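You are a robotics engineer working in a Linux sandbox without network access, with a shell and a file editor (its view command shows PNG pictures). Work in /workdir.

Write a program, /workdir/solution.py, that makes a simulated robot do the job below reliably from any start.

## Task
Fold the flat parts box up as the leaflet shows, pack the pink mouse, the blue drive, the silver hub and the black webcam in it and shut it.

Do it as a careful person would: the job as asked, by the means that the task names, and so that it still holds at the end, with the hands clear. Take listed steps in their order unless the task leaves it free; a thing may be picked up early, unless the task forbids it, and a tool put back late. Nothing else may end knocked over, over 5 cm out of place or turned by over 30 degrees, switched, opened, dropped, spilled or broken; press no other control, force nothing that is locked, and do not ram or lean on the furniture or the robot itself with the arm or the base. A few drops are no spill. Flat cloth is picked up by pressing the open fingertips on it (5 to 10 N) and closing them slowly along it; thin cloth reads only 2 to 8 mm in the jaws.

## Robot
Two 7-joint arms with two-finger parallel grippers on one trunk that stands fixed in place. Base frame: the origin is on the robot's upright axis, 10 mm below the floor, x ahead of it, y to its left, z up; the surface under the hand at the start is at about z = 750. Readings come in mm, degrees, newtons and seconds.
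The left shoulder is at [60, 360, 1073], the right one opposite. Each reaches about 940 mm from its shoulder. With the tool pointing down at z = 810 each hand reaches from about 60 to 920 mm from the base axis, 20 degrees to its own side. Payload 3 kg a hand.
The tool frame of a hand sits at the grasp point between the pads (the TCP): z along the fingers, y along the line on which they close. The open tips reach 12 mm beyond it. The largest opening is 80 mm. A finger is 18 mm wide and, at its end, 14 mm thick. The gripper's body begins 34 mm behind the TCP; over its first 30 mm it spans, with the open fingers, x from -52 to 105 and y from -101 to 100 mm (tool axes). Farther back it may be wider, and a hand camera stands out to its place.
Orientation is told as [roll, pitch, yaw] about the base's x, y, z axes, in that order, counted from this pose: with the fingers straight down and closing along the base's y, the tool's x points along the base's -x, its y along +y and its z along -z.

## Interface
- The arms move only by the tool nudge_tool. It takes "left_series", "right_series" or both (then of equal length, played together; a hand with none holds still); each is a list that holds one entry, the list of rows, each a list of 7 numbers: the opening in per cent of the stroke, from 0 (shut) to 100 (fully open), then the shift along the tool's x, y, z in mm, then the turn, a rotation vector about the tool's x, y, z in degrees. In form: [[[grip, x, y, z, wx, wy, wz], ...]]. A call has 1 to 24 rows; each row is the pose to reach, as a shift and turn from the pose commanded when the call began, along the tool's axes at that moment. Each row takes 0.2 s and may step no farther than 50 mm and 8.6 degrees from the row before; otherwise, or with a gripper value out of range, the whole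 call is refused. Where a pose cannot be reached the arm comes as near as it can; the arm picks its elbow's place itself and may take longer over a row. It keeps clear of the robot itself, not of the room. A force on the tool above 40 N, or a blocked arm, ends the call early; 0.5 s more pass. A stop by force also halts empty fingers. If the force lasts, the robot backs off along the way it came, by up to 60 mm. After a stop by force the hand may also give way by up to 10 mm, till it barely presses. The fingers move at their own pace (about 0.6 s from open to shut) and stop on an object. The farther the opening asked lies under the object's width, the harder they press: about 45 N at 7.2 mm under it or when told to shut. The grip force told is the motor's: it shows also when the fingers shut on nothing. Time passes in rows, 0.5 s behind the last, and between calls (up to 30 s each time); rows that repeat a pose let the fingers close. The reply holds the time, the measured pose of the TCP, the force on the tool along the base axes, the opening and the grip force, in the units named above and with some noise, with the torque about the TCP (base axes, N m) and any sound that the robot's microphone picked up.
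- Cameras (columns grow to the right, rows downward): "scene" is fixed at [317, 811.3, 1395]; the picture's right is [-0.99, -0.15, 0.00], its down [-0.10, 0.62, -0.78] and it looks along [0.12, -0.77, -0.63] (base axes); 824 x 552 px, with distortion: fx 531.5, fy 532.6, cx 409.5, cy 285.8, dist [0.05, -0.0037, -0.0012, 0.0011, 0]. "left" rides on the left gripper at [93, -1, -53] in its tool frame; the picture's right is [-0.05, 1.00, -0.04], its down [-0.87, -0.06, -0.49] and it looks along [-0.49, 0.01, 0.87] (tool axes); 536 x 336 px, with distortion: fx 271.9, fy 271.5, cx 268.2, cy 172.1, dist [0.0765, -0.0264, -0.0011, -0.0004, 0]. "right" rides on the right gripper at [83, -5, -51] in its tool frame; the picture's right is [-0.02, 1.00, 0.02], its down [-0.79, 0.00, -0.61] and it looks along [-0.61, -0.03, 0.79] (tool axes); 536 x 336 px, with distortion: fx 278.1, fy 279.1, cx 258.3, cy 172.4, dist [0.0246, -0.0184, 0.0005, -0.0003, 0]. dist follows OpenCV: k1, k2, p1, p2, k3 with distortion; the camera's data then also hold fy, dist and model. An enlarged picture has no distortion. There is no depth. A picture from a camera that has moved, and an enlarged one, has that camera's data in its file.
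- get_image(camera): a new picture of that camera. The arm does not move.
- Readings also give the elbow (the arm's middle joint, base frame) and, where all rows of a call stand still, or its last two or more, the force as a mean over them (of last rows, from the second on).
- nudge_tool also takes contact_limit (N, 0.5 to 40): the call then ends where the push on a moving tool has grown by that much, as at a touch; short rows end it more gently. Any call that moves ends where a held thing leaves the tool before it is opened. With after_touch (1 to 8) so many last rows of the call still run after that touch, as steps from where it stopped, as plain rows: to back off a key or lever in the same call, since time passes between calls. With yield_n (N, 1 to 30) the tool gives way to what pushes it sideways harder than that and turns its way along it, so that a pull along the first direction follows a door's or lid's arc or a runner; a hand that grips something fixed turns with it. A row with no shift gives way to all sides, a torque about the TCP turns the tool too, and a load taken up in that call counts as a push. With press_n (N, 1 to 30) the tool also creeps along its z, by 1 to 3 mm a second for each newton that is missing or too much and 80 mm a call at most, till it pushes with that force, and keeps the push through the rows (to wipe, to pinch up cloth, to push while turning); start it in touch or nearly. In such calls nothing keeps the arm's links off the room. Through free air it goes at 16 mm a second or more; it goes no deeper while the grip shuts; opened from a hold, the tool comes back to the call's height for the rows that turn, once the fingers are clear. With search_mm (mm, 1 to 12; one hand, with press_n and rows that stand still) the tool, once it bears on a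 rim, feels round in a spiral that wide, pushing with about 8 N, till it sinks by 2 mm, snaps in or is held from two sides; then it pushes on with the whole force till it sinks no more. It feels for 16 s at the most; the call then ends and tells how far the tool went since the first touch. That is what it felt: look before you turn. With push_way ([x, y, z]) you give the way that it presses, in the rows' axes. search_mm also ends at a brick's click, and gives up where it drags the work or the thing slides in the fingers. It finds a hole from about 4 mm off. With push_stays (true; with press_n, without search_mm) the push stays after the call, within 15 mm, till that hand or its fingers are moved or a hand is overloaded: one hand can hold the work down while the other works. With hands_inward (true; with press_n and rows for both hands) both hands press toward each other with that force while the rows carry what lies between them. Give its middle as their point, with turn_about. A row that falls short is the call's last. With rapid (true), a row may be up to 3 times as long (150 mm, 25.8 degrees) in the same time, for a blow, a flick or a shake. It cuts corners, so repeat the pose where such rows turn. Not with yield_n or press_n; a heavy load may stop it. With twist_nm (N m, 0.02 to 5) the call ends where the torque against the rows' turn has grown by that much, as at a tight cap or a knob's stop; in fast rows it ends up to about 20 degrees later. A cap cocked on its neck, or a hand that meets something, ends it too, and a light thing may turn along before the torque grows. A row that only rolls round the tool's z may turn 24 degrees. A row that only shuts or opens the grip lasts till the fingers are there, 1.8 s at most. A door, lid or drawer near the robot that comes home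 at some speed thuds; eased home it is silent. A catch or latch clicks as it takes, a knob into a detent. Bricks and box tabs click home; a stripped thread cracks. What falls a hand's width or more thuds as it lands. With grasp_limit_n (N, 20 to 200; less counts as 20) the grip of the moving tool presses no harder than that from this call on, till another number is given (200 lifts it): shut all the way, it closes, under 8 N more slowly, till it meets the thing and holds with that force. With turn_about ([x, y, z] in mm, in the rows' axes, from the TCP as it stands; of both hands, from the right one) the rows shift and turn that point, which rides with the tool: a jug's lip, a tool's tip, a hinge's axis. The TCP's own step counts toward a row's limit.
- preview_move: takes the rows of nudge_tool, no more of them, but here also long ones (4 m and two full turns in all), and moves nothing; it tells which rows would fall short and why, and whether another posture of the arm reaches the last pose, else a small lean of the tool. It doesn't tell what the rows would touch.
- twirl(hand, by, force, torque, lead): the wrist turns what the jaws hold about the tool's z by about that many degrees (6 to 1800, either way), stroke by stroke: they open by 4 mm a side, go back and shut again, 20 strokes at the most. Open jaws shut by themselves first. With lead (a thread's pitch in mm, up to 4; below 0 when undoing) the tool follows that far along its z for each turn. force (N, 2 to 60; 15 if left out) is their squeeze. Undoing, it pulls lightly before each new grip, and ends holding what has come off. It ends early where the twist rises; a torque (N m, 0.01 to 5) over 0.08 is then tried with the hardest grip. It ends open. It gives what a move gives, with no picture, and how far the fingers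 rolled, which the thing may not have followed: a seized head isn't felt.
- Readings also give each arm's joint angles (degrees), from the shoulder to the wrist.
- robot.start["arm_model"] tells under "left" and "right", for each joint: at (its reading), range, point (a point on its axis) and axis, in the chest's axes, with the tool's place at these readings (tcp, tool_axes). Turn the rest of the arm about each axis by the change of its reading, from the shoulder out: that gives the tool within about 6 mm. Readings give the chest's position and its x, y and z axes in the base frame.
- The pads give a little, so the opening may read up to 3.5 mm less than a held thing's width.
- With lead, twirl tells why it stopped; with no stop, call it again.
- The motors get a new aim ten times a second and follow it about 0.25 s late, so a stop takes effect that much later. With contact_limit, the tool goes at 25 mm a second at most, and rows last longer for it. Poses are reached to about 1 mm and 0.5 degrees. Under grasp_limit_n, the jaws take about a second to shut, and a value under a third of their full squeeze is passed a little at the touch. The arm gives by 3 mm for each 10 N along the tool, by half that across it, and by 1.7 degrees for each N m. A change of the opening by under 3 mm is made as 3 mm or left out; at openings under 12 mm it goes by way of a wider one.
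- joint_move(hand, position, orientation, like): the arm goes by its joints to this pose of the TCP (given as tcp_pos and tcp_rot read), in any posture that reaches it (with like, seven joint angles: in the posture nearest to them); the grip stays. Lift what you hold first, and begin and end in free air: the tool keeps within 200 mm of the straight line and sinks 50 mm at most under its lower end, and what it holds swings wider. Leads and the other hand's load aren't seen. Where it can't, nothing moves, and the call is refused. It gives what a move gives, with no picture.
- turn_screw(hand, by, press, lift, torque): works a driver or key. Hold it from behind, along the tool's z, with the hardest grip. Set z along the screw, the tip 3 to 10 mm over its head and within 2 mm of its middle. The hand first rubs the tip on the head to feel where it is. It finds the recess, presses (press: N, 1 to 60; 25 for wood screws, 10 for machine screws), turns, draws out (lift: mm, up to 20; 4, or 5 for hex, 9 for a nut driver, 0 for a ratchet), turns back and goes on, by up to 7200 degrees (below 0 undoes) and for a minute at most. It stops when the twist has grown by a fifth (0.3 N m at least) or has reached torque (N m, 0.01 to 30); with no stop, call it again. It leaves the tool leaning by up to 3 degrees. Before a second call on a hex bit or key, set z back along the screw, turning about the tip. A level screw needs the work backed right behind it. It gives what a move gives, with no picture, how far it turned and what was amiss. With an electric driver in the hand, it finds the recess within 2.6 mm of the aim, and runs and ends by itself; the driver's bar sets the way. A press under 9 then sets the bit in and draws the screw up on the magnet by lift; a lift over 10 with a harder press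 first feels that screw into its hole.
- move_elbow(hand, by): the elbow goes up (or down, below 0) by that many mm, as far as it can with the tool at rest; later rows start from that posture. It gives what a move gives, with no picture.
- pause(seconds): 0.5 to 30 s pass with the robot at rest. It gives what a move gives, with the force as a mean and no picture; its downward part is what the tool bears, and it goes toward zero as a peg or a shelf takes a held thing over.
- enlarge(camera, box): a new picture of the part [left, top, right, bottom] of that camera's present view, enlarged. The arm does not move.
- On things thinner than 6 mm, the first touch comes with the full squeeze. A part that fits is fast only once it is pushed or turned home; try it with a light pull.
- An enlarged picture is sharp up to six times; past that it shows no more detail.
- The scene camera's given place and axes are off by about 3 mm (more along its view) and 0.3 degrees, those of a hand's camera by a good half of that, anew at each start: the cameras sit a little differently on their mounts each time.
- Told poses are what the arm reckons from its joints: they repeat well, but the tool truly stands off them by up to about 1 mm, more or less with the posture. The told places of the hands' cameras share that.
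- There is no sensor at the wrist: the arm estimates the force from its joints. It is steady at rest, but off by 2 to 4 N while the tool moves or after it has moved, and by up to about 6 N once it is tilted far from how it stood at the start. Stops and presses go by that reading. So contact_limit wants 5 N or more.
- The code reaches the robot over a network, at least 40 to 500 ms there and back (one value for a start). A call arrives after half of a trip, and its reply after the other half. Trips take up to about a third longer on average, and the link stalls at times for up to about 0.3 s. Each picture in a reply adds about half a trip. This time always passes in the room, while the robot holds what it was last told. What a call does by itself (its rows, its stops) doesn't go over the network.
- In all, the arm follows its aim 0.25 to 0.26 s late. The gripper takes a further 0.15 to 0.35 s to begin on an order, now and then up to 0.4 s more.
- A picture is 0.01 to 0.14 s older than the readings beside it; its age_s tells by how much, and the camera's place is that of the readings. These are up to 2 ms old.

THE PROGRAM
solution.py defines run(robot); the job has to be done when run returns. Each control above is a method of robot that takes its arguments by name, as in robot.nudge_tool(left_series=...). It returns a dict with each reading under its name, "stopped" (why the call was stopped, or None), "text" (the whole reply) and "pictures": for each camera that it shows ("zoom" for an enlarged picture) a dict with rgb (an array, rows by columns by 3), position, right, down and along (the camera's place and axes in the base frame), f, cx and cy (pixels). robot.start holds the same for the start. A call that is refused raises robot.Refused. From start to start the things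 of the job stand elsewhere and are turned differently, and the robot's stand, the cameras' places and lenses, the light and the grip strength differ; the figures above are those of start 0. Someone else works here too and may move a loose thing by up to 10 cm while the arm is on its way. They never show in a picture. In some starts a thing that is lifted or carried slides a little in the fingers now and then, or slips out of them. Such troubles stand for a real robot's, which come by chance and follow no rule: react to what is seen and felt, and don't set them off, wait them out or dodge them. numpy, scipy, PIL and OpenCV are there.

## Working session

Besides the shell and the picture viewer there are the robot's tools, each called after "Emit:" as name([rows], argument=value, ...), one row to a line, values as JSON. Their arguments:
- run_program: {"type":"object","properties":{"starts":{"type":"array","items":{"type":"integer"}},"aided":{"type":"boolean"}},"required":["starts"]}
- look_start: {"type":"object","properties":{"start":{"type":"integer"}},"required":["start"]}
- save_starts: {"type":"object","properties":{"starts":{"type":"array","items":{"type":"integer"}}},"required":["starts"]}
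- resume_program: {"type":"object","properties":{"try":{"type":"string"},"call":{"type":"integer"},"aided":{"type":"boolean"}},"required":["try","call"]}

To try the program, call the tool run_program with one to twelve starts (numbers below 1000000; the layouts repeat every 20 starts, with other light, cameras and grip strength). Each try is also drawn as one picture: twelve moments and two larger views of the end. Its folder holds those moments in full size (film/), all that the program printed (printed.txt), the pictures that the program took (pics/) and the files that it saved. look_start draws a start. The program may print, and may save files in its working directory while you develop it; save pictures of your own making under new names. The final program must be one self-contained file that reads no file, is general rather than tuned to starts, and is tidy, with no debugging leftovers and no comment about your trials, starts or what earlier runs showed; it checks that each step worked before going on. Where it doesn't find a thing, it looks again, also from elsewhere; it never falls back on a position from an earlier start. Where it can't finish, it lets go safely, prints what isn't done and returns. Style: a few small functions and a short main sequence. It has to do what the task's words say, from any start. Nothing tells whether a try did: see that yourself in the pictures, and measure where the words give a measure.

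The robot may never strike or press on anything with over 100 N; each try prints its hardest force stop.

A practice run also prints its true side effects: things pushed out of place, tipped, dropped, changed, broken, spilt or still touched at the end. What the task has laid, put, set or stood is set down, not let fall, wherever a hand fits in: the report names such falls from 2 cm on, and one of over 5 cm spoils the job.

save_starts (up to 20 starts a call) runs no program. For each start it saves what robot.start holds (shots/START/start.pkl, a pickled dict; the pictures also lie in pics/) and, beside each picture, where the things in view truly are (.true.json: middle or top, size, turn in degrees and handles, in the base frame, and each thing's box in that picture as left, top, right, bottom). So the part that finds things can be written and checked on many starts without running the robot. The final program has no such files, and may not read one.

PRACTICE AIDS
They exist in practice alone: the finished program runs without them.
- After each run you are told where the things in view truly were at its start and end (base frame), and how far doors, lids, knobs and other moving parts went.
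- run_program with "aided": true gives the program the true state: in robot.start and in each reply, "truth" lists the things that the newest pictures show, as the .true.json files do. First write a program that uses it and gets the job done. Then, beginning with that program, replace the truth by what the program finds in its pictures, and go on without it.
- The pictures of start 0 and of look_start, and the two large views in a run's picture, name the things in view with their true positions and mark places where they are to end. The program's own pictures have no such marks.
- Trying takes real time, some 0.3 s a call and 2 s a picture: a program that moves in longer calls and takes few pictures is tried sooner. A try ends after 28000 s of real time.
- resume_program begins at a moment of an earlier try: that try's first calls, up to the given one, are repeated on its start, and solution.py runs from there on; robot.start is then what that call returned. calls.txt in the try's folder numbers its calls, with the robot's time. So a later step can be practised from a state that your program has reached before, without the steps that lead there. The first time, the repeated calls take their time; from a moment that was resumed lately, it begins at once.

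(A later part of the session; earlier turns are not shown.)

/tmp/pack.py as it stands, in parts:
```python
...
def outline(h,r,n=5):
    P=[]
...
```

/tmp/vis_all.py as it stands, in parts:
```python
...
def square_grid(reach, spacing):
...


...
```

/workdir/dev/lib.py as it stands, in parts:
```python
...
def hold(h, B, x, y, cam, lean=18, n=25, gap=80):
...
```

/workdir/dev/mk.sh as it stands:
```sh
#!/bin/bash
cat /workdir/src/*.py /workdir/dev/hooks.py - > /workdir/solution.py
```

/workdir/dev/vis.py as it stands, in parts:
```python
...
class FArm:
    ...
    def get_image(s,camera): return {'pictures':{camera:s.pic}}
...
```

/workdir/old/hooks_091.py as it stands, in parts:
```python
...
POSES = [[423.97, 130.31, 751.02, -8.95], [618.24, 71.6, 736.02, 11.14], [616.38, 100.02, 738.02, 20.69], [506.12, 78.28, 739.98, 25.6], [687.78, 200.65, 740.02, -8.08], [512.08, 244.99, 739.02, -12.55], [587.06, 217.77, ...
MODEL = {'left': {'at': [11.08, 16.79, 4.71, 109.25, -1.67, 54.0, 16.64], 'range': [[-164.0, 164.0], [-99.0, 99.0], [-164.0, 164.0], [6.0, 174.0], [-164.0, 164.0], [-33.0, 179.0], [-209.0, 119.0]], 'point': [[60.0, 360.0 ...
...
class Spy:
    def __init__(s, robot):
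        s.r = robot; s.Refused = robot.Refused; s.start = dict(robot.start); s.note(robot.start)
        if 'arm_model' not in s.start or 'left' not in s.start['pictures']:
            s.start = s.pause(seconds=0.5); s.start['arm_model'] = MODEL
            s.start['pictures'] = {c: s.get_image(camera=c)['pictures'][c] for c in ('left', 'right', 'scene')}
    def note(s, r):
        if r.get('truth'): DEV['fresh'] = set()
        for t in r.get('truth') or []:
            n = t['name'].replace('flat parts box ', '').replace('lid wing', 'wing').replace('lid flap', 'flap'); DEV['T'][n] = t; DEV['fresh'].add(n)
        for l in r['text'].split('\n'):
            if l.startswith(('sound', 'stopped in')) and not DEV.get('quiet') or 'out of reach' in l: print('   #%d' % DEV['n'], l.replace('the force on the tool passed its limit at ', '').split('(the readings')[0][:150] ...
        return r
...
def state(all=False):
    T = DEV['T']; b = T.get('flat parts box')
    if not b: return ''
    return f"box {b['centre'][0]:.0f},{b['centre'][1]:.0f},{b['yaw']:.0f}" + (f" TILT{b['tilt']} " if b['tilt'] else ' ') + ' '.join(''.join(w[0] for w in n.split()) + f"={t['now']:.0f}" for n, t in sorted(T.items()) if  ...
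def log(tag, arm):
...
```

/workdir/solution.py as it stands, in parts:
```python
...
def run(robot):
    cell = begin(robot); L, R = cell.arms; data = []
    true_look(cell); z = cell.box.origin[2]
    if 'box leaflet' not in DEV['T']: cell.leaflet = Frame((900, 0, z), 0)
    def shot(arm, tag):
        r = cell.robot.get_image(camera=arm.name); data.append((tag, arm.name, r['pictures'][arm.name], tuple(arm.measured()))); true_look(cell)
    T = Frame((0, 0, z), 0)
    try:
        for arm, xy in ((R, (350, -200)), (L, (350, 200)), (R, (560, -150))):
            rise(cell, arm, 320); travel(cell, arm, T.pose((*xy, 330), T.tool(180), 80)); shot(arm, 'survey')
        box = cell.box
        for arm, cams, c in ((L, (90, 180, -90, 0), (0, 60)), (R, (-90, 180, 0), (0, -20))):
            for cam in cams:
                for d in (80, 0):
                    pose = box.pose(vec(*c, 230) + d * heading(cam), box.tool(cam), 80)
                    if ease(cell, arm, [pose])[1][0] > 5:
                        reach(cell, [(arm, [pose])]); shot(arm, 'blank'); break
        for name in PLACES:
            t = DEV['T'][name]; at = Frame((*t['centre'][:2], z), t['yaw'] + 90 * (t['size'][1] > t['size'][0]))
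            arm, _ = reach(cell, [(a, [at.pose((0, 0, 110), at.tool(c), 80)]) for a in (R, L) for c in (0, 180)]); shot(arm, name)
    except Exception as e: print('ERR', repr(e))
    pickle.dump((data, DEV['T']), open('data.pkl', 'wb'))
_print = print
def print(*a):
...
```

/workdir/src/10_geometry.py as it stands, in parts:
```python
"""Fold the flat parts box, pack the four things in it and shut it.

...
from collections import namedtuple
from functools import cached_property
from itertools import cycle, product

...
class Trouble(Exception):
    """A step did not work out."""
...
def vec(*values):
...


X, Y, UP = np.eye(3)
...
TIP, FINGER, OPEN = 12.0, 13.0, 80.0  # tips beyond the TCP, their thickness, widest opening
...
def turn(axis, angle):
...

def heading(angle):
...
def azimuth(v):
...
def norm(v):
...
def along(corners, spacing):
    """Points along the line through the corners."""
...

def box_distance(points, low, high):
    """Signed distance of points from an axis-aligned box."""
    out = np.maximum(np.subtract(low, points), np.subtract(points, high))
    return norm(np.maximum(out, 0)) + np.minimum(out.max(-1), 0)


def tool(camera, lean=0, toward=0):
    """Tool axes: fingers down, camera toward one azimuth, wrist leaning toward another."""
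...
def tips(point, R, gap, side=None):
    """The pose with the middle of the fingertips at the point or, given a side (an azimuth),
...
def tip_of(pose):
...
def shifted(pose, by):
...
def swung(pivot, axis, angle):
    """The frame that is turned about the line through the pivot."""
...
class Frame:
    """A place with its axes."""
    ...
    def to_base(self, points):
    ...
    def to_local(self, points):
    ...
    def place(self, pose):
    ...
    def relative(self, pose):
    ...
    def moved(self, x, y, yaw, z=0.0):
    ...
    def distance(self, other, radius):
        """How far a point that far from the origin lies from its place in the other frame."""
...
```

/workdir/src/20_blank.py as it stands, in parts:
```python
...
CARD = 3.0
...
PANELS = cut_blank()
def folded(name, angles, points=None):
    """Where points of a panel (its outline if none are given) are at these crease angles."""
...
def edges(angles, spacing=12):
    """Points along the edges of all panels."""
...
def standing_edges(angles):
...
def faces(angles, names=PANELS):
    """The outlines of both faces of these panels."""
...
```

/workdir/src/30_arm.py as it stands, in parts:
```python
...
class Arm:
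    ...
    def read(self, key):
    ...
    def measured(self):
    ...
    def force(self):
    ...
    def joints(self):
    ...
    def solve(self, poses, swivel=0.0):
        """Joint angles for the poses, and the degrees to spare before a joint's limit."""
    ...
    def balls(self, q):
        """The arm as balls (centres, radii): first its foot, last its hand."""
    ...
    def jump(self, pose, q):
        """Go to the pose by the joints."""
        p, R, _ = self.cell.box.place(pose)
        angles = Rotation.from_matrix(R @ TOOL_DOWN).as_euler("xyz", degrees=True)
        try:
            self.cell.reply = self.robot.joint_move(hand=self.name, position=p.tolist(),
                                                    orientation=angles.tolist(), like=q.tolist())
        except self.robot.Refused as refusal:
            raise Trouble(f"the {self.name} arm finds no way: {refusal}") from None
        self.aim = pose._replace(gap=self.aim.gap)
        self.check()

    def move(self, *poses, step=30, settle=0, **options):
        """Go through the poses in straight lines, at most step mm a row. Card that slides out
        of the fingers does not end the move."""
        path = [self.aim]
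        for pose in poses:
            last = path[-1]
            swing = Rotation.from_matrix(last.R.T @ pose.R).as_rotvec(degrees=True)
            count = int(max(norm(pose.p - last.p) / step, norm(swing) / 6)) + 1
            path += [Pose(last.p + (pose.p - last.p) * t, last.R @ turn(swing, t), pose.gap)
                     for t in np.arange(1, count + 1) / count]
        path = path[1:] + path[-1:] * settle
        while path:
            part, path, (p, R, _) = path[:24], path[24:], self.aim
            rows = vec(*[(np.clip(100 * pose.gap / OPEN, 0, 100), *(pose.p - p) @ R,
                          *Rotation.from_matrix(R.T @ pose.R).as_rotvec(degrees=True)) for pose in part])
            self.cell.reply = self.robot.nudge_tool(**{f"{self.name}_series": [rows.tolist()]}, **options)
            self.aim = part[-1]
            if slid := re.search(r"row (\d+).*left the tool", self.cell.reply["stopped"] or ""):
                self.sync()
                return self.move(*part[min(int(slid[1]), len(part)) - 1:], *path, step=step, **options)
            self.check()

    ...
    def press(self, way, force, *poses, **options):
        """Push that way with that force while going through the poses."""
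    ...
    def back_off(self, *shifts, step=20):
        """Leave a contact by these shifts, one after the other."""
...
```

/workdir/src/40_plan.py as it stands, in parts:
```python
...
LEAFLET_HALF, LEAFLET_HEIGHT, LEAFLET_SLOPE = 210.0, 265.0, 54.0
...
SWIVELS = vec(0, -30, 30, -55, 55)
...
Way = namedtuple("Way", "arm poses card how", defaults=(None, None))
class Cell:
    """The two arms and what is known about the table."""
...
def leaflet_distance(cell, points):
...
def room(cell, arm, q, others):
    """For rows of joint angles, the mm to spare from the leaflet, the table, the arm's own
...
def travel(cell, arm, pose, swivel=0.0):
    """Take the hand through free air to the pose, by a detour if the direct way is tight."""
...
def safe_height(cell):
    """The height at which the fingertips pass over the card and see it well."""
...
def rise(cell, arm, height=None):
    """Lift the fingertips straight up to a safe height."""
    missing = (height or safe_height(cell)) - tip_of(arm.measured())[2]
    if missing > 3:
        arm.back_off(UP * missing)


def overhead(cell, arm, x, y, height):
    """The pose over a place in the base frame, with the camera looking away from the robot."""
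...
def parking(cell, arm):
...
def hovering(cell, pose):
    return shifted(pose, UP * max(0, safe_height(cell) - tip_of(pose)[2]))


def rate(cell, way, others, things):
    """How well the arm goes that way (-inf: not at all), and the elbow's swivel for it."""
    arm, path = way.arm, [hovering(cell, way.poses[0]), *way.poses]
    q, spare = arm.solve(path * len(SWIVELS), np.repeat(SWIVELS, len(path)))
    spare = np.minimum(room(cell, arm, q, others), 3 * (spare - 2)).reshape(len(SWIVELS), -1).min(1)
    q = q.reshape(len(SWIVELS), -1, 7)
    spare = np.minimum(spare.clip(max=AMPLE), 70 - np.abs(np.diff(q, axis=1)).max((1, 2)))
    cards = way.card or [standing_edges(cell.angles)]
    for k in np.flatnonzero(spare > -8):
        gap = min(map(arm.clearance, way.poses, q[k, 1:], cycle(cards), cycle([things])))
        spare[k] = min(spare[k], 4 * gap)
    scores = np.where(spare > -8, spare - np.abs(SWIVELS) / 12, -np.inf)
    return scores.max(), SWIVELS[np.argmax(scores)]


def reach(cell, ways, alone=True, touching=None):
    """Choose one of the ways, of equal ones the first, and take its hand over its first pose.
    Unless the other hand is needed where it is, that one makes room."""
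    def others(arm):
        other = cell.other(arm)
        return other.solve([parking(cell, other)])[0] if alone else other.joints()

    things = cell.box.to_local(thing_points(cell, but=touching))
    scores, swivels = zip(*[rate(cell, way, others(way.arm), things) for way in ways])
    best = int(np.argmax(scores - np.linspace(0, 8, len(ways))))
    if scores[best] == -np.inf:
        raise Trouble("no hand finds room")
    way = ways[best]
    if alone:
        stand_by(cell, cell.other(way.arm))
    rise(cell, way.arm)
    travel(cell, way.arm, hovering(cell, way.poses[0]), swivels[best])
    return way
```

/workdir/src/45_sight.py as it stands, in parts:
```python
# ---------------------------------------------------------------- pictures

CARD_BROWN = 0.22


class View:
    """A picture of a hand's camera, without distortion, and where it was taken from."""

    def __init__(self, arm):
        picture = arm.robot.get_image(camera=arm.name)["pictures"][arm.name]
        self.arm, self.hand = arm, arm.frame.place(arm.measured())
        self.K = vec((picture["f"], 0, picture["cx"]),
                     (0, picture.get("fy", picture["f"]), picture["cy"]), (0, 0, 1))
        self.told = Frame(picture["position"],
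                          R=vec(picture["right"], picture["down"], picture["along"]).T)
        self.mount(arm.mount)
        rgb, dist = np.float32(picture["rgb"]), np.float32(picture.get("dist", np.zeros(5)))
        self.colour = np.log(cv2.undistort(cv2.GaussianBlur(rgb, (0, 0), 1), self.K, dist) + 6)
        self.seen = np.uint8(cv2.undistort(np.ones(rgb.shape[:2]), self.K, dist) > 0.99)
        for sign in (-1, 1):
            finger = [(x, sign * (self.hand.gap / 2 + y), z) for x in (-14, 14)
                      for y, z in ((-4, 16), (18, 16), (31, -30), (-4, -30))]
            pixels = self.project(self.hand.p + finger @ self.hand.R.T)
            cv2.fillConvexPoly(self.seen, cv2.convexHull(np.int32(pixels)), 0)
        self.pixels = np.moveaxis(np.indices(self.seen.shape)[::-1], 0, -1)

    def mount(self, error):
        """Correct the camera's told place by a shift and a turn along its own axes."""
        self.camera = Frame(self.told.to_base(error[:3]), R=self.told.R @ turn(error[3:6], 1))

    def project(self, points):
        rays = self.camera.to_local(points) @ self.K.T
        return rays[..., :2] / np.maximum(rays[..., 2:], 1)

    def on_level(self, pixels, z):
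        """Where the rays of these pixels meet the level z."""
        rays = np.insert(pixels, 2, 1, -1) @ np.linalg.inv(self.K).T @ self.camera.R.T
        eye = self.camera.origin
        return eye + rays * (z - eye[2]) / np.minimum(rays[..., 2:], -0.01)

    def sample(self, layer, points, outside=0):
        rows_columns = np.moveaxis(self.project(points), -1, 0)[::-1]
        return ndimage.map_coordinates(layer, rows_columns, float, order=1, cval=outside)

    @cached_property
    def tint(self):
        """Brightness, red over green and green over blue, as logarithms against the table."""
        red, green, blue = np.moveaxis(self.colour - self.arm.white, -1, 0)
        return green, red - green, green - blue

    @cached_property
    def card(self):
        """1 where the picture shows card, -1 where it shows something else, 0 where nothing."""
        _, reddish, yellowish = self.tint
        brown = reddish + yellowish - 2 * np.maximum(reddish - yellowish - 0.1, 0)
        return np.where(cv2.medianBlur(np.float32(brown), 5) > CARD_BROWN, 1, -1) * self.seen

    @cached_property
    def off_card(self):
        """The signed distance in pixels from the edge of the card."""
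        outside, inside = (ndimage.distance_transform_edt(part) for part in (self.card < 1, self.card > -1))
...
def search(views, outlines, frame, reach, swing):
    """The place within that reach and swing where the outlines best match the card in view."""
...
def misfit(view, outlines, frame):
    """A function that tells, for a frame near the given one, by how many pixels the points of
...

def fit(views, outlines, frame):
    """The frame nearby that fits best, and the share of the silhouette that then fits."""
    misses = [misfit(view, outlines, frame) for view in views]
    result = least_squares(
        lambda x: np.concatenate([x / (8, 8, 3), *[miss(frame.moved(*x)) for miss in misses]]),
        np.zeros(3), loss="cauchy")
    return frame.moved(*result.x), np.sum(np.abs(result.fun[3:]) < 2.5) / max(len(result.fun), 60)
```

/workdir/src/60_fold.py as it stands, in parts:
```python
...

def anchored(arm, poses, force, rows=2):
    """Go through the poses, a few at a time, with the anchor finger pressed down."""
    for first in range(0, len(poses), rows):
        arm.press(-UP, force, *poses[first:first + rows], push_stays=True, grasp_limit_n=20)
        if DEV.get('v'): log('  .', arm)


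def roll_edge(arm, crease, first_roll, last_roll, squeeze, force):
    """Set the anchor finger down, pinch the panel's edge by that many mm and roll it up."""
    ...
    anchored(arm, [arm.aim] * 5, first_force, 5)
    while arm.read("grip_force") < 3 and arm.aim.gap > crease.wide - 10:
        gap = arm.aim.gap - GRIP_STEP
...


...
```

```bash
cd /workdir && python3 - <<'E'
p='/workdir/src/45_sight.py'; s=open(p).read()
a=s.index('    def __init__(self, arm):'); b=s.index('    def mount(self')
s=s[:a]+'''    def __init__(self, arm):
        picture = arm.robot.get_image(camera=arm.name)["pictures"][arm.name]
        self.arm = arm
        self.K = vec((picture["f"], 0, picture["cx"]),
                     (0, picture.get("fy", picture["f"]), picture["cy"]), (0, 0, 1))
        self.told = Frame(picture["position"],
                          R=vec(picture["right"], picture["down"], picture["along"]).T)
        self.mount(arm.mount)
        rgb, dist = np.float32(picture["rgb"]), np.float32(picture.get("dist", np.zeros(5)))
        self.colour = np.log(cv2.undistort(cv2.GaussianBlur(rgb, (0, 0), 1), self.K, dist) + 6)
        self.seen = np.uint8(cv2.undistort(np.ones(rgb.shape[:2]), self.K, dist) > 0.99)
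        self.mask_robot()
        if arm.white is None:
            arm.white = self.table_colour()

    def mask_robot(self):
        hand, other = self.arm.cell.box.place(self.arm.measured()), self.arm.cell.other(self.arm)
        for sign in (-1, 1):
            finger = [(x, sign * (hand.gap / 2 + y), z) for x in (-14, 14)
                      for y, z in ((-4, 16), (18, 16), (31, -30), (-4, -30))]
            pixels = np.int32(self.project(hand.p + finger @ hand.R.T))
            cv2.fillConvexPoly(self.seen, cv2.convexHull(pixels), 0)
        centres, radii = other.balls(other.joints())
        centres = self.camera.to_local(centres[0])
        grazing = np.sqrt(np.maximum(norm(centres) ** 2 - (radii + 6) ** 2, 1))
        self.seen[(self.rays @ centres.T > grazing).any(2)] = 0

    def table_colour(self):
        table = (650, 0, self.arm.cell.box.origin[2]) + square_grid(220, 5) * (1, 2, 1)
        colours = np.dstack([self.sample(part * self.seen, table) for part in cv2.split(self.colour)])
        return np.median(colours[(np.ptp(colours, axis=2) < 0.25) & (colours[..., 1] > 4)], 0)

'''+s[b:]
a=s.index('    def on_level'); b=s.index('    def sample')
s=s[:a]+s[b:]
s=s.replace('''    @cached_property
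    def tint''','''    @cached_property
    def rays(self):
        """The direction of each pixel in the camera's axes."""
        rays = np.dstack([*np.indices(self.seen.shape)[::-1], np.ones(self.seen.shape)])
        rays = rays @ np.linalg.inv(self.K).T
        return rays / norm(rays)[..., None]

    @cached_property
    def tint''')
a=s.index('def fit(')
s=s[:a]+'''def locate(views, outlines, frame, reach, swing):
    """The frame nearby that fits best, and the share of the silhouette that then fits."""
    frame = search(views, outlines, frame, reach, swing)
    misses = [misfit(view, outlines, frame) for view in views]
    result = least_squares(
        lambda x: np.concatenate([x / (8, 8, 3), *[miss(frame.moved(*x)) for miss in misses]]),
        np.zeros(3), loss="cauchy")
    return frame.moved(*result.x), np.sum(np.abs(result.fun[3:]) < 2.5) / max(len(result.fun), 60)


def calibrate(cell, views):
    """Fit the flat blank's place and both cameras' mounts to pictures from several sides."""
    misses = [misfit(view, faces({}), cell.box) for view in views]

    def residuals(x):
        cell.left.mount, cell.right.mount = mounts = x[3:].reshape(2, -1)
        for view in views:
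            view.mount(view.arm.mount)
        return np.concatenate([*mounts / MOUNT_SPREAD, *[miss(cell.box.moved(*x[:3])) for miss in misses]])

    x = np.zeros(17)
    for loss in ("soft_l1", "cauchy"):
        x = least_squares(residuals, x, loss=loss, max_nfev=40).x
    if np.mean(np.abs(residuals(x)) < 2) < 0.7:
        raise Trouble("the blank's pictures do not agree")
    cell.box = cell.box.moved(*x[:3])


'''
s=s.replace("CARD_BROWN = 0.22\n","CARD_BROWN = 0.22\nMOUNT_SPREAD = vec(1, 1, 2, 0.12, 0.12, 0.12, 0.5)\n")
open(p,'w').write(s)
E
cat > src/46_things.py <<'E'
# ---------------------------------------------------------------- the loose things

# A kind of thing: its usual size, the level at which its looks are matched, how much a pixel is
# like it, its shape within a window (half sizes), and its place in the box.
Kind = namedtuple("Kind", "size level likeness shape window place")
THINGS = {
    "pink mouse": Kind(
        vec(92, 54, 31), 14, lambda view: 3 * (view.tint[1] - view.tint[2]) - 0.3,
        lambda x, y: np.hypot(x / 46, y / 27) < 1, (58, 39), Frame((-50, -20, CARD), 133)),
    "blue drive": Kind(
        vec(75, 45, 17), 9, lambda view: -2.5 * (view.tint[1] + view.tint[2]) - 0.4,
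        lambda x, y: (x < 40) & (y < 24), (52, 35), Frame((-21, 48, CARD), 0)),
    "silver hub": Kind(  # known by its row of four dark ports
        vec(88, 30, 18), 18, lambda view: 1.5 * ndimage.black_tophat(view.colour[..., 0], 15),
        lambda x, y: (x < 36) & (np.abs(x % 19 - 9.5) < 3.5) & (y < 7), (40, 12),
        Frame((56, 24, CARD), 117)),
    "black webcam": Kind(
        vec(72, 31, 26), 13, lambda view: -2 * (view.colour - view.arm.white).max(2) - 0.9,
        lambda x, y: (x < 39) & (y < 16), (54, 32), Frame((21, -25, CARD), 134)),
}
LIKE_ENOUGH = 0.75


def thing_points(cell, but=None):
    """Points on the tops of the loose things."""
    grid = square_grid(1, 0.25) * 0.54 + 1.08 * UP
    tops = [frame.to_base(grid * THINGS[name].size) for name, frame in cell.things.items() if name != but]
    return np.reshape(tops, (-1, 3))


def spot(view, name, around, reach):
    """How well the thing matches the picture within that reach of a point, and where it does."""
    kind, grid, patch = THINGS[name], around + square_grid(reach + 60, 2), square_grid(60, 2)
    likeness = view.sample(np.clip(kind.likeness(view), 0, 1) * view.seen, grid + UP * kind.level)
    ripple = np.indices(likeness.shape).sum(0) % 2 * 0.06  # keeps faint marks from matching
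    picture, best = np.float32(ndimage.gaussian_filter(likeness, 1) + ripple), (0, None)
    for yaw in range(0, 180, 3):
        x, y, _ = np.moveaxis(np.abs(Frame((0, 0, 0), yaw).to_local(patch)), -1, 0)
        window = np.float32((x < kind.window[0]) & (y < kind.window[1]))
        pattern = ndimage.gaussian_filter(np.float32(kind.shape(x, y)), 1.2)
        scores = cv2.matchTemplate(picture, pattern, cv2.TM_CCOEFF_NORMED, mask=window)
        _, score, _, (column, row) = cv2.minMaxLoc(scores)
        if score > best[0]:
            best = score, Frame(grid[row + len(patch) // 2, column + len(patch) // 2], yaw)
    return best


E
python3 - <<'E'
p='/workdir/src/10_geometry.py'; s=open(p).read()
s=s.replace('''def box_distance''','''def square_grid(reach, spacing):
    steps = np.arange(-reach, reach + spacing / 2, spacing)
    return np.dstack(np.meshgrid(steps, steps, 0))


def box_distance''')
open(p,'w').write(s)
E
cat > src/50_look.py <<'E'
# ---------------------------------------------------------------- looking

LOOKOUTS = [(350, -200), (350, 200), (560, -150), (560, 200), (400, -20), (420, -380)]
LOOKOUT_HEIGHT = 330
LEAFLET_DRAWINGS = [  # its brown drawings, as (along the foot, up the slope)
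    [(158, 54), (96, 90), (46, 54), (116, 20)], [(-74, 86), (-132, 86), (-132, 18), (-74, 18)],
    [(-110, 140), (-160, 170), (-194, 144), (-144, 116)]]


def lookouts(cell):
    """Pictures of the table from one place after another."""
    for x, y in LOOKOUTS:
        arm = cell.left if y > 0 else cell.right
        reach(cell, [Way(arm, [overhead(cell, arm, x, y, LOOKOUT_HEIGHT)])])
        yield View(arm)


def find_outlines(name, views, outlines, guess, swing):
    """Look for the outlines in more and more of the views."""
    seen = [next(views)]
    for view in views:
        seen.append(view)
        frame, share = locate(seen, outlines, guess, 260, swing)
        if share > 0.5:
            return frame
    raise Trouble(f"the {name} is nowhere to be seen")


def find_box(cell, views):
    guess = Frame((540, 150, cell.box.origin[2]))
    cell.box = find_outlines("box", views, faces(cell.angles), guess, 90)


def find_leaflet(cell, views):
    cos, sin, _ = heading(LEAFLET_SLOPE)
    drawings = [vec(*[(up * cos, y, up * sin) for y, up in corners]) for corners in LEAFLET_DRAWINGS]
    cell.leaflet = find_outlines("leaflet", views, drawings, Frame((780, 100, cell.box.origin[2])), 40)


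def find_thing(cell, name, views):
    for view in views:
        score, frame = spot(view, name, vec(580, -60, cell.box.origin[2]), 360)
        if score > LIKE_ENOUGH and leaflet_distance(cell, frame.origin + UP * 20) > 0:
            cell.things[name] = frame
            return
    raise Trouble(f"the {name} is nowhere to be seen")


def feel_table(cell):
    """Find the table's height by touching the blank."""
    arm, (near,), *_ = reach(cell, [Way(cell.left, [tips(UP * 24, tool(camera), 40)])
                                    for camera in (90, 180)])
    arm.move(near, step=20)
    arm.press(-UP, 9, settle=22)
    if arm.force()[2] < 5:
        raise Trouble("the table is not to be felt")
    cell.box = cell.box.moved(0, 0, 0, tip_of(arm.measured())[2] - CARD)


def views_of_blank(cell):
    for arm, middle, cameras in ((cell.left, (0, 60, 230), (0, 90, 180, -90)),
                                 (cell.right, (0, -20, 230), (180, -90, 0))):
        for camera in cameras:
            with suppress(Trouble):
                reach(cell, [Way(arm, [tips(middle + back * heading(camera), tool(camera), OPEN)])
                             for back in (80, 0)])
                yield View(arm)


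def survey(cell):
    """Find the blank, the leaflet and the things."""
    for arm in cell.arms:
        rise(cell, arm, LOOKOUT_HEIGHT)
    views = iter(tee(lookouts(cell), 4 + len(THINGS)))
    find_box(cell, next(views))
    find_leaflet(cell, next(views))
    feel_table(cell)
    find_box(cell, next(views))
    find_leaflet(cell, next(views))
    calibrate(cell, [*views_of_blank(cell), view := next(lookouts(cell))])
    for name in THINGS:
        find_thing(cell, name, chain([view], next(views)))


def look(cell, arm, *loose):
    """Find the box again in a new picture, with the angles of the loose panels."""
    view = View(arm)
    frame, share = locate([view], faces(cell.angles), cell.box, 24, 8)
    if share > 0.4:
        cell.box = frame
    else:
        find_box(cell, lookouts(cell))
    return share > 0.4


def approach(cell, ways, *loose):
    """Like reach, with a look at the box from straight over the first pose."""
    def upright(pose):
        return tips(tip_of(hovering(cell, pose)), tool(azimuth(pose.R[:, 0])), pose.gap)

    for _ in range(4):
        way = reach(cell, ways, first=upright)
        expected = cell.box
        if look(cell, way.arm, *loose) and expected.distance(cell.box, 150) < 20:
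            way.arm.move(hovering(cell, way.poses[0]))
            return way
    raise Trouble("the box is not where it seemed")


E
python3 - <<'E'
p='/workdir/src/10_geometry.py'; s=open(p).read()
s=s.replace("import cycle, product","import chain, cycle, product, tee").replace("from functools","from contextlib import suppress\nfrom functools")
open(p,'w').write(s)
p='/workdir/src/40_plan.py'; s=open(p).read()
s=s.replace('''    return shifted(pose, UP * max(0, safe_height(cell) - tip_of(pose)[2]))
''','''    """The poses at a safe height over that one: upright, and turned like it."""
    above = shifted(pose, UP * max(0, safe_height(cell) - tip_of(pose)[2]))
    return [tips(tip_of(above), tool(azimuth(pose.R[:, 0])), pose.gap), above]
''')
s=s.replace("[hovering(cell, way.poses[0]), *way.poses]","hovering(cell, way.poses[0]) + way.poses").replace("q[k, 1:]","q[k, 2:]")
s=s.replace('''    travel(cell, way.arm, hovering(cell, way.poses[0]), swivels[best])
    return way
''','''    travel(cell, way.arm, hovering(cell, way.poses[0])[0], swivels[best])
    return way


def descend(cell, arm, pose, **options):
    """Come down to the pose from over it, with the fingers set before."""
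    arm.move(hovering(cell, pose)[1])
    arm.grip(pose.gap)
    arm.move(shifted(pose, UP * 25), step=20, **options)
    arm.move(pose, step=8, **options)
''')
open(p,'w').write(s)
p='/workdir/src/50_look.py'; s=open(p).read()
a=s.index('def approach')
s=s[:a]+'''def approach(cell, ways, *loose):
    """Like reach, with a look at the box from over the first pose."""
    for _ in range(4):
        way, expected = reach(cell, ways), cell.box
        if look(cell, way.arm, *loose) and expected.distance(cell.box, 150) < 20:
            return way
    raise Trouble("the box is not where it seemed")


'''
open(p,'w').write(s)
E
cat > src/60_crease.py <<'E'
# ---------------------------------------------------------------- creasing a flat panel

ROLL, LEVEL, GRIP_STEP = 26.0, -2.0, 3.1


def sprung(angle):
    """About where a crease comes to rest after it was bent to that angle."""
    return 0.59 * (angle - 12)


class Crease:
    """Poses of a hand that folds a panel: one fingertip, the anchor, stands on the card inside
    the crease and the hand rolls about it, while the other finger takes the panel's edge along."""

    def __init__(self, name, station, flip, angle):
        panel = PANELS[name]
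        self.outward, self.flip, self.out = panel.outward, flip, heading(panel.outward)
        self.width = np.max(np.array(panel.outline) @ self.out[:2]) - panel.hinge
        reach, self.edge_height, _ = heading(angle) * self.width
        self.inset = min(FINGER + OPEN - reach - 4, 1.25 * self.width)
        self.wide = self.inset - FINGER + reach + 4
        self.anchor = self.out * (panel.hinge - self.inset) + np.abs(self.out[[1, 0, 2]]) * station

    def pose(self, roll, gap, height=1):
        cos, sin, _ = heading(roll) * (FINGER + gap / 2)
        R = tool(self.outward + self.flip, -roll, self.outward)
        return tips(self.anchor + self.out * cos + UP * (height + sin), R, gap)

    def edge_gap(self, roll, on_pad):
        """The opening that reaches the panel's edge, which lies that high on the pad."""
        cos, sin, _ = heading(roll + LEVEL) * self.inset
        return cos + np.sqrt(max(self.width ** 2 - (sin + on_pad) ** 2, 200)) - FINGER

    def bending_gap(self, angle):
        """The opening at which the rolled hand has bent the panel over to that angle."""
        offset = self.inset * heading(angle)[1] + CARD / 2 * (1 + heading(angle)[0])
        return offset / heading(angle - ROLL - LEVEL)[1] - FINGER


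def anchored(arm, poses, force, rows=2):
    """Go through the poses, a few at a time, with the anchor pressed down."""
    for first in range(0, len(poses), rows):
        arm.press(-UP, force, *poses[first:first + rows], push_stays=True, grasp_limit_n=20)


def roll_edge(arm, crease, first_roll, last_roll, squeeze, force):
    """Set the anchor down, pinch the panel's edge by that many mm and roll it up."""
    arm.move(crease.pose(first_roll, crease.wide), step=3)
    first_force = force if first_roll == LEVEL else 13
    anchored(arm, [arm.aim] * 5, first_force, 5)
    while arm.read("grip_force") < 3 and arm.aim.gap > crease.wide - 10:
        gap = arm.aim.gap - GRIP_STEP
        anchored(arm, [arm.aim._replace(gap=gap), crease.pose(first_roll, gap)], first_force)
    anchored(arm, [arm.aim] * 3, force, 3)
    on_pad = max(0, crease.edge_height - CARD - (crease.wide + 9) * heading(first_roll)[1])
    offset = arm.measured().gap - crease.edge_gap(first_roll, on_pad)
    poses, aim = [], arm.aim.gap
    for roll in np.arange(last_roll, first_roll + 1, -2.5)[::-1]:
        gap = crease.edge_gap(roll, on_pad) + offset
        aim -= GRIP_STEP * max(0, np.ceil((aim - gap + squeeze) / GRIP_STEP))
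        poses.append(crease.pose(roll, gap)._replace(gap=aim))
    anchored(arm, poses, force)


def lift_off(arm, crease, roll):
    """Ease the pinch, take the load off the anchor and open."""
    anchored(arm, [arm.aim._replace(gap=max(arm.aim.gap, arm.measured().gap))], 15)
    arm.move(crease.pose(roll, arm.aim.gap, 11), step=5)
    arm.move(crease.pose(roll, OPEN, 14), step=6)


def bend_over(arm, crease, angle):
    """Shut the rolled hand till the panel is bent to that angle, and open it the same way."""
    gap = arm.aim.gap
    while arm.measured().gap > crease.bending_gap(angle) + 1.5 and gap > 4:
        gap -= GRIP_STEP
        anchored(arm, [crease.pose(ROLL, gap + 2)._replace(gap=gap)] * 2, 16)
    anchored(arm, [crease.pose(ROLL, wider) for wider in np.arange(gap + 6, 66, 4)], 12, 4)


def crease_panel(cell, name, stations, angle):
    """Raise a flat panel in a few pinches, then bend it over to that angle."""
    def ways():
        for station, flip in product(stations, (90, -90)):
            crease = Crease(name, station, flip, 0)
            poses = [crease.pose(LEVEL, crease.wide), crease.pose(ROLL, 40)]
            yield Way(cell.left, poses, [standing_edges({**cell.angles, name: 0})], (station, flip))

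    for _ in range(9):
        arm, _, _, how = approach(cell, list(ways()), name)
        rest = cell.angles[name]
        if rest > sprung(angle) - 14:
            return
        crease = Crease(name, *how, rest)
        first_roll = LEVEL if rest < 8 else max((crease.edge_height - 18) / 1.55, 0.5)
        descend(cell, arm, crease.pose(first_roll, crease.wide, 9))
        if rest < 8:
            roll_edge(arm, crease, first_roll, 20, 6, 28)
            lift_off(arm, crease, 20)
        else:
            roll_edge(arm, crease, first_roll, ROLL, 3, 22)
            if rest > 28:
                bend_over(arm, crease, angle)
            lift_off(arm, crease, ROLL)
        cell.angles[name] = sprung(45 if rest < 8 else angle if rest > 28 else 78)
    raise Trouble(f"the {name} does not stay up")


E
cat > src/62_tray.py <<'E'
# ---------------------------------------------------------------- making the tray

def sign_of(name):
    """1 for a panel on the right, -1 for one on the left."""
    return np.sign(PANELS[name].outline[0][0])


def tipped(name, angle):
    """The floor's frame when it is tipped up about that panel's crease."""
    panel = PANELS[name]
    frame = swung(heading(panel.outward) * panel.hinge + UP * CARD / 2, heading(panel.outward + 90), angle)
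    return Frame(frame.origin + UP * angle / 27, R=frame.R)


def side_grip(name, angle, y, camera, lean):
    """The pose that holds a side by its faces, leaning along it."""
    R = turn(Y * sign_of(name), 90 - angle) @ tool(camera, lean, 90)
    return tips(folded(name, {name: angle}, [(128 * sign_of(name), y)])[0], R, 0)


def take_hold(cell, way):
    """Grip the standing card at the way's first pose."""
    descend(cell, way.arm, way.poses[0]._replace(gap=44))
    way.arm.grip(0, grasp_limit_n=200)
    return way


def let_go(cell, arm):
    arm.grip(max(arm.aim.gap, 32))
    rise(cell, arm)


def work_place(cell):
    """A place for the blank, as a frame in its present one."""
    return Frame((0, 0, 0))


def place_blank(cell):
    """Slide the blank by its raised side to where both hands can work on it."""
    goal, ways = work_place(cell), []
    stages = [Frame(goal.origin * t + UP * z, goal.yaw * t)
              for t, z in ((0, 0), (0, 4), (0.33, 4), (0.67, 4), (1, 4), (1, 0))]
    card = standing_edges(cell.angles)
    for y, camera in product((55, 20), (90, -90)):
        grip = side_grip("right side", cell.angles["right side"], y, camera, 0)
        ways.append(Way(cell.left, [stage.place(grip) for stage in stages],
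                        [stage.to_base(card) for stage in stages]))
    arm, poses, *_ = take_hold(cell, approach(cell, ways))
    arm.move(*poses, step=12)
    cell.box = Frame(cell.box.to_base(goal.origin), cell.box.yaw + goal.yaw)
    let_go(cell, arm)


def lift_left_side(cell):
    """The left hand tips the blank up, so that the right one gets a finger under its left side."""
    up = tipped("lid", 14)
    grips = [side_grip("right side", cell.angles["right side"], 55, *how)
             for how in product((90, -90), (10, 0, 20))]
    holder, holds, *_ = take_hold(cell, approach(
        cell, [Way(cell.left, [grip, up.place(grip)]) for grip in grips]))
    holder.move(holds[1], step=12)

    def bending(camera, y, angle, gap, by=(0, 0, 0)):
        R = tool(camera, 90 - max(angle, 50), 180)
        edge = folded("left side", {"left side": angle}, [(-146.5, y, 0 if gap else CARD / 2)])[0]
        return up.place(tips(edge + by + min(12 + angle / 8, 18) * R[:, 2], R, gap, 180))

    stages = [(0, 36, (-18, 0, -4)), (0, 36, (-2, 0, -2)), (15, 26), (30, 14),
              (45, 0), (60, 0), (80, 0), (100, 0), (80, 0), (60, 0)]
    ways = [Way(cell.right, [bending(*how, *stage) for stage in stages])
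            for how in product((-90, 90), (-45, 0))]
    arm, poses, *_ = reach(cell, ways, alone=False)
    descend(cell, arm, poses[0])
    arm.move(*poses[1:5], step=6, settle=2, grasp_limit_n=45)
    arm.move(*poses[5:], step=6)
    cell.angles["left side"] = sprung(100)
    arm.grip(36)
    arm.back_off(-35 * arm.aim.R[:, 2])
    holder.move(holds[0], step=12)


def flatten_left_side(cell):
    """Sweep the left side over and press it down, so that it springs back to upright."""
    def sweeping(camera, angle):
        edge = folded("left side", {"left side": angle}, [(-143, -30, 0)])[0]
        return tips(edge - 8 * X, tool(camera), 40)

    ways = [Way(cell.right, [sweeping(camera, angle) for angle in range(30, 141, 10)])
            for camera in (180, 0)]
    arm, poses, *_ = reach(cell, ways, alone=False)
    descend(cell, arm, poses[0])
    arm.move(*poses, step=8)
    way = vec(0.37, 0, -0.93)
    for _ in range(6):
        arm.press(way, 29, settle=9)
        if tip_of(arm.measured())[2] < 19.5:
            break
        arm.move(shifted(arm.aim, -6 * way), step=4)
    arm.back_off(-20 * way, -35 * way)
    cell.angles.update({"left side": 90, "left front ear": -35, "left back ear": -35})


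def sweep_ear(cell, arm, name):
    """Push an ear round till it nearly lies on its side, so that it springs back to square."""
    side, end = PANELS[name].parent, heading(PANELS[name].outward)[1]

    def pushing(camera, lean, angle):
        behind = -11 if camera % 180 else -8
        point = folded(name, {side: 90, name: angle}, [(sign_of(name) * 124, end * 116, behind)])[0]
        return tips(point, tool(camera, lean, -90 * arm.sign), 0)

    angles = np.linspace(min(cell.angles[name], 40) - 28, 170, 20)
    ways = [Way(arm, [pushing(camera, lean, angle) for angle in angles])
            for lean, camera in product((0, 15), (-90 * arm.sign, 180, 0))]
    _, poses, *_ = reach(cell, ways, alone=False)
    descend(cell, arm, poses[0])
    arm.move(*poses, step=10, settle=1)
    arm.move(*[pose for pose, angle in zip(poses, angles) if angle > 65][::-1], step=10)
    cell.angles[name] = 90


def fold_left_side(cell):
    lift_left_side(cell)
    flatten_left_side(cell)
    for arm in cell.arms:
        let_go(cell, arm)


def fold_ears(cell, end):
    """One hand holds a side upright while the other one folds the ears at the far end."""
    holder, side, sign = (cell.left, "right side", 1) if end == "front" else (cell.right, "left side", -1)
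    take_hold(cell, approach(cell, [Way(holder, [side_grip(side, 90, 55 * sign, 90 * sign, lean * sign)])
                                    for lean in (25, 12)]))
    for name in (f"right {end} ear", f"left {end} ear"):
        sweep_ear(cell, cell.other(holder), name)
    for arm in (cell.other(holder), holder):
        let_go(cell, arm)


def tip_tray(cell, name, y, leans, angles):
    """Fold a wall against the table by tipping the floor up and back. The hand keeps its hold."""
    ways = []
    for angle, lean, camera in product(angles, leans, (90, -90)):
        grip, stages = side_grip("right side", 90, y, camera, lean), np.linspace(0, angle, 9)
        card = [tipped(name, stage).to_base(edges({**cell.angles, name: stage})) for stage in stages]
        ways.append(Way(cell.left, [tipped(name, stage).place(grip) for stage in stages], card, angle))
    arm, poses, _, angle = take_hold(cell, approach(cell, ways))
    arm.move(*poses, settle=1)
    arm.move(*poses[::-1])
    cell.angles[name] = sprung(angle - 10)


def roll_front_wall(cell):
    """Push the front wall up, roll the inner wall over the ears and pinch it home."""
    def pushing(camera, wall, top, lean=25, gap=44):
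        """The pose with the leading fingertip's back on the inner wall."""
        R = tool(camera, lean, -90)
        edge, face = folded("inner wall", {"front wall": wall, "wall top": top}, [(0, -175, 0), (0, -165, 0)])
        return tips(edge + 10 * R[:, 2] if wall < 65 else face, R, gap + 2 * FINGER, 90)._replace(gap=gap)

    def rolling(camera):
        rest = cell.angles["front wall"]
        poses = [pushing(camera, *stage) for stage in (
            (rest, 0, 15, 16), (max(rest, 48), 0, 22, 30), (62, 2), (75, 4), (88, 10), (90, 35), (90, 60))]
        astride = [tips(vec(0, y, z), tool(camera, lean, -90), gap, -90)
                   for y, z, lean, gap in ((-90, 35, 25, 33), (-84, 32, 15, 30), (-84, 28, 0, 26))]
        return Way(cell.right, [shifted(poses[0], -14 * Y), *poses, *astride],
                   [standing_edges({**cell.angles, "front wall": 0})], camera)

    def pinching(y, z, gap, lean):
        return tips(vec(0, y, z), tool(camera, lean, -90), gap)

    arm, poses, _, camera = reach(cell, [rolling(0), rolling(180)], alone=False)
    descend(cell, arm, poses[0])
    for pose in [*poses[1:], pinching(-70, 16, 28, 0), pinching(-70, 7, 28, -10)]:
        arm.move(pose, step=5, grasp_limit_n=200)
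    arm.move(pinching(-73, 7, 0, -10), step=4, settle=3)
    for lean in range(-6, 15, 4):
        arm.move(pinching(-83.5 + arm.measured().gap / 2, 8, 0, lean), step=4, settle=2)
    for lean in (0, -8, 0):
        arm.move(pinching(-78, 8, 0, lean), step=4, settle=2)
    cell.angles.update({"front wall": 90, "wall top": 90, "inner wall": 90, "right side": 90})
    if not 5 < arm.measured().gap < 13:
        raise Trouble("the inner wall does not go home")


def close_front_wall(cell):
    tip_tray(cell, "front wall", 55, (27, 12), (80, 70, 60))
    roll_front_wall(cell)
    let_go(cell, cell.right)
    let_go(cell, cell.left)
    arm, (top,), *_ = approach(cell, [Way(cell.right, [tips(vec(0, -77, 50), tool(camera), OPEN)])
                                      for camera in (-90, 90)])
    descend(cell, arm, top)
    arm.move(shifted(top, -3 * UP), step=3)
    arm.press(-UP, 25, settle=12)
    rise(cell, arm)


def raise_back_wall(cell):
    tip_tray(cell, "back wall", -20, (-40, -25), (90, 80))
    cell.angles["back wall"] = 29
    let_go(cell, cell.left)


def lay_lid_down(cell):
    """Press the lid flat on the table while the tray is held."""
    holder, *_ = take_hold(cell, approach(
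        cell, [Way(cell.right, [tips(vec(0, -78, 24), tool(camera), 0)]) for camera in (0, 180)], "back wall"))
    points = [folded("lid", {"back wall": angle}, [(0, 215, 4)])[0]
              for angle in np.linspace(cell.angles["back wall"] + 8, 0, 6)]
    arm, poses, *_ = reach(cell, [Way(cell.left, [tips(point, tool(camera), 60) for point in points],
                                      [standing_edges({**cell.angles, "back wall": 0})])
                                  for camera in (90, -90)], alone=False)
    descend(cell, arm, poses[0])
    arm.move(*poses, step=10, settle=2)
    rise(cell, arm)
    cell.angles["back wall"] = 0
    let_go(cell, holder)


E
cat > src/70_pack.py <<'E'
# ---------------------------------------------------------------- packing and shutting

def pack(cell, name):
    kind = THINGS[name]

    def ways():
        thing = cell.things[name]
        for arm, first, second in product(cell.arms[::-1], (0, 180), (0, 180)):
            grip = cell.box.relative(thing.place(tips(UP * 4, tool(first), min(kind.size[1] + 24, OPEN))))
            put = kind.place.place(tips(UP * 4.5, tool(second), 0))
            yield Way(arm, [grip], how=(first, second, put))

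    raise Trouble("not written")


E
rm src/60_fold.py
cat > dev/hooks.py <<'E'


# ======== DEV HOOKS
import time, pickle, sys, base64, traceback
np.set_printoptions(precision=1, suppress=True, linewidth=200)
E
grep "^POSES\|^MODEL" old/hooks_091.py >> dev/hooks.py
cat >> dev/hooks.py <<'E'
DEV = {'T': {}, 'fresh': set(), 'n': 0, 'log': [], 'data': [], 'shown': {}, 'stops': [], 'states': {}, 'cheat': True, 'peak': {}, 'errs': []}
def short(n): return ''.join(w[0] for w in n.split())
def dlog(*a): DEV['log'].append(' '.join(map(str, a)))
class Spy:
    def __init__(s, robot):
        s.r = robot; s.Refused = robot.Refused; s.start = dict(robot.start); s.note(robot.start)
        if 'arm_model' not in s.start or 'left' not in s.start['pictures']:
            s.start = s.pause(seconds=0.5); s.start['arm_model'] = MODEL
            s.start['pictures'] = {c: s.get_image(camera=c)['pictures'][c] for c in ('left', 'right', 'scene')}
    def note(s, r):
        if r.get('truth'): DEV['fresh'] = set()
        for t in r.get('truth') or []:
            n = t['name'].replace('flat parts box ', '').replace('lid wing', 'wing').replace('lid flap', 'flap'); DEV['T'][n] = t; DEV['fresh'].add(n)
            if 'now' in t: DEV['peak'][n] = max(DEV['peak'].get(n, 0), t['now'])
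        return r
    def __getattr__(s, k):
        def call(**kw):
            DEV['n'] += 1
            r = DEV['last'] = s.note(getattr(s.r, k)(**kw))
            cell = DEV.get('cell')
            if cell and k in ('nudge_tool', 'joint_move'):
                f = sys._getframe(1)
                while f.f_code.co_name in ('move', 'press', 'grip', 'back_off', 'anchored', 'jump', 'travel'): f = f.f_back
                arm = cell.left if 'left_series' in kw or kw.get('hand') == 'left' else cell.right
                cell.reply = r; m = arm.measured()
                dlog('#%d' % DEV['n'], f.f_code.co_name[:9], arm.name[0], '%.0f,%.0f,%.0f' % tuple(tip_of(m)), 'ln%.0f' % np.degrees(np.arccos(min(1, -m.R[2, 2]))), 'F%.0f,%.0f,%.0f' % tuple(arm.force()), 'g%.1f:%.0fN' % (m.gap, arm.read('grip_force')), state())
                for l in r['text'].split('\n'):
                    if l.startswith(('sound', 'stopped')) or 'out of reach' in l:
                        l = l.replace('the force on the tool passed its limit at ', '').split('(the readings')[0].split('; the comm')[0][:110]; dlog('   !!', l)
                        if 'left the tool' not in l: DEV['stops'].append('#%d %s %s' % (DEV['n'], f.f_code.co_name[:9], l.split('): ')[-1][:40]))
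            return r
        return call
def state(all=False):
    T = DEV['T']; b = T.get('flat parts box')
    if not b: return ''
    B = DEV['cell'].box; d = B.to_local(b['centre']); a = (b['yaw'] - B.yaw + 180) % 360 - 180; out = []
    if norm(d[:2]) > 1.5 or abs(a) > 0.7: out.append(f"box{d[0]:+.0f},{d[1]:+.0f},{a:+.1f}")
    if b['tilt']: out.append(f"TILT{b['tilt']}")
    for n, t in sorted(T.items()):
        if 'now' in t and (all and abs(t['now']) > 2 or abs(t['now'] - DEV['shown'].get(n, 0)) > 1.5): out.append(f"{short(n)}={t['now']:.0f}"); DEV['shown'][n] = t['now']
    return ' '.join(out)
def true_box():
    b = DEV['T']['flat parts box']; return Frame((*b['centre'][:2], DEV['cell'].box.origin[2]), b['yaw'])
def true_angles(): return {n: t['now'] for n, t in DEV['T'].items() if 'now' in t}
_view_init = View.__init__
def view_init(self, arm):
    _view_init(self, arm); c = arm.cell; pic = dict(DEV['last']['pictures'][arm.name]); pic['rgb'] = cv2.imencode('.png', pic['rgb'])[1]
    f = sys._getframe(1); tag = f.f_code.co_name, DEV.get('step'), f.f_locals.get('loose') or f.f_locals.get('name')
    DEV['data'].append(dict(n=DEV['n'], tag=tag, arm=arm.name, pic=pic, reply={k: v for k, v in c.reply.items() if k not in ('pictures', 'truth', 'text')}, state=dump(c), T=dict(DEV['T']), fresh=set(DEV['fresh'])))
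View.__init__ = view_init
_look = look
def look(cell, arm, *loose):
    if DEV['cheat'] and DEV['T']: cell.angles.update({n: a for n, a in true_angles().items() if n in loose})
    out = _look(cell, arm, *loose)
    if DEV['T']:
        t = true_box(); e = norm(t.to_base(arm.aim.p * (1, 1, 0)) - cell.box.to_base(arm.aim.p * (1, 1, 0))); A = true_angles()
        DEV['errs'].append('%.0f' % e + ('' if out else '!') + ''.join('%s%+.0f' % (short(n), cell.angles[n] - A[n]) for n in loose if abs(cell.angles[n] - A.get(n, 0)) > 4))
    dlog('#%d' % DEV['n'], 'LOOK', out, {short(n): round(float(cell.angles[n])) for n in loose}, state()); return out
_reach = reach
def reach(cell, ways, alone=True, touching=None):
    try:
        way = _reach(cell, ways, alone, touching); dlog('   way', [w is way for w in ways].index(True), 'of', len(ways)); return way
    except Trouble as e:
        if 'room' in str(e): why(cell, ways[:6], alone, touching)
        raise
def why(cell, ways, alone=True, touching=None):
    things = cell.box.to_local(thing_points(cell, but=touching)); none = np.zeros((0, 3))
    for way in ways:
        arm, poses = way[:2]; o = cell.other(arm); others = o.solve([parking(cell, o)])[0]
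        path = hovering(cell, poses[0]) + poses; out = []; cards = way.card or [standing_edges(cell.angles)]
        for sw in SWIVELS[:3]:
            q, sp = arm.solve(path, sw); k = np.argmin(sp); low, high = arm.model['range'].T
            r0, r1 = room(cell, arm, q, others), room(cell, arm, q, others if alone else o.joints())
            c = np.array(list(map(arm.clearance, poses, q[2:], cycle(cards), cycle([none])))); t = min(map(arm.clearance, poses, q[2:], cycle([none]), cycle([things])))
            out.append('j%d@%d:%.0f rm@%d:%.0f ot@%d:%.0f cd@%d:%.0f' % (1 + np.argmin(np.minimum(q[k] - np.maximum(low, (-180, -180, -180, 35, -180, -180, -360)), high - q[k])), k, sp[k], r0.argmin(), r0.min(), r1.argmin(), r1.min(), c.argmin() + 2, min(c.min(), 99)))
        dlog('  why', arm.name[0], ' | '.join(out), 'dq%.0f th%.0f' % (np.abs(np.diff(q, axis=0)).max(), min(t, 99)))
def dump(c):
    fr = lambda f: f and (f.origin.tolist(), float(f.yaw))
    return dict(box=fr(c.box), leaflet=fr(c.leaflet), angles={k: float(v) for k, v in c.angles.items()}, things={k: fr(f) for k, f in c.things.items()}, arms=[(a.mount.tolist(), None if a.white is None else a.white.tolist(), float(a.commanded.gap)) for a in c.arms])
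def restore(c, s):
    c.box, c.leaflet, c.angles, c.things = Frame(*s['box']), s['leaflet'] and Frame(*s['leaflet']), dict(s['angles']), {k: Frame(*f) for k, f in s['things'].items()}
    for a, (m, w, g) in zip(c.arms, s['arms']): a.mount, a.white, a.commanded = np.array(m), w and np.array(w), a.commanded._replace(gap=g)
def begin(robot, s=None):
    if s: DEV['n'] = s['n']; DEV['T'].update(s.get('T', {}))
    cell = Cell(Spy(robot)); DEV['cell'] = cell
    if s: restore(cell, s)
    return cell
def snap(cell, at=(0, -40, 30), half=190):
    c = cell.robot.start['pictures']['scene']; d = cell.box.to_base(at) - c['position']; z = d @ c['along']
    u, v, h = c['cx'] + c['f'] * (d @ c['right']) / z, c['cy'] + c['f'] * (d @ c['down']) / z, c['f'] * half / z
    H, W = c['rgb'].shape[:2]
    cell.robot.enlarge(camera='scene', box=[int(max(0, u - h)), int(max(0, v - .7 * h)), int(min(W - 1, u + h)), int(min(H - 1, v + .7 * h))])
def do(cell, step, *a):
    name = DEV['step'] = step.__name__[:12] + ''.join(' ' + short(x) for x in a[:1]); dlog('=====', name); n0 = DEV['n']; before = true_angles()
    DEV['states'][n0] = dict(dump(cell), n=n0, T={k: {'now': v} for k, v in before.items()})
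    try: step(cell, *a); res = ''
    except BaseException as e:
        res = 'FAIL ' + (str(e)[:70] if isinstance(e, Trouble) else traceback.format_exc()[-500:]); dlog(res); raise
    finally:
        A = true_angles()
        print(f'@{n0}', name, *[f"{short(n)}={v:.0f}" for n, v in sorted(A.items()) if abs(v - before.get(n, 0)) > 3], 'e' + ','.join(DEV['errs']) if DEV['errs'] else '', *DEV['stops'], res); DEV['stops'] = []; DEV['errs'] = []
def finish(cell):
    DEV['states'][DEV['n']] = dict(dump(cell), n=DEV['n'], T={k: {'now': v} for k, v in true_angles().items()})
    open('log.txt', 'w').write('\n'.join(DEV['log']) + '\n'); pickle.dump((DEV['data'], DEV['states']), open('data.pkl', 'wb'))
def steps(robot, todo, s=None):
    cell = begin(robot, s)
    try:
        for step in todo: do(cell, *step)
    except Exception: pass
    print('@%d end' % DEV['n']); finish(cell); return cell
E
dev/mk.sh <<'E'
def run(robot):
    cell = steps(robot, [(survey,)]); T = DEV['T']; b = T['flat parts box']
    P = min(POSES, key=lambda p: norm(vec(*p[:2]) - b['centre'][:2]))
    print(cell.box.origin - P[:3] + (0, 0, 1.5), '%.1f' % (cell.box.yaw - P[3]), len(DEV['data']), *[(f.origin - T[n]['centre'])[:2].round() for n, f in cell.things.items()])
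E
python3 -c "import solution"
```

```text
(no output)
```

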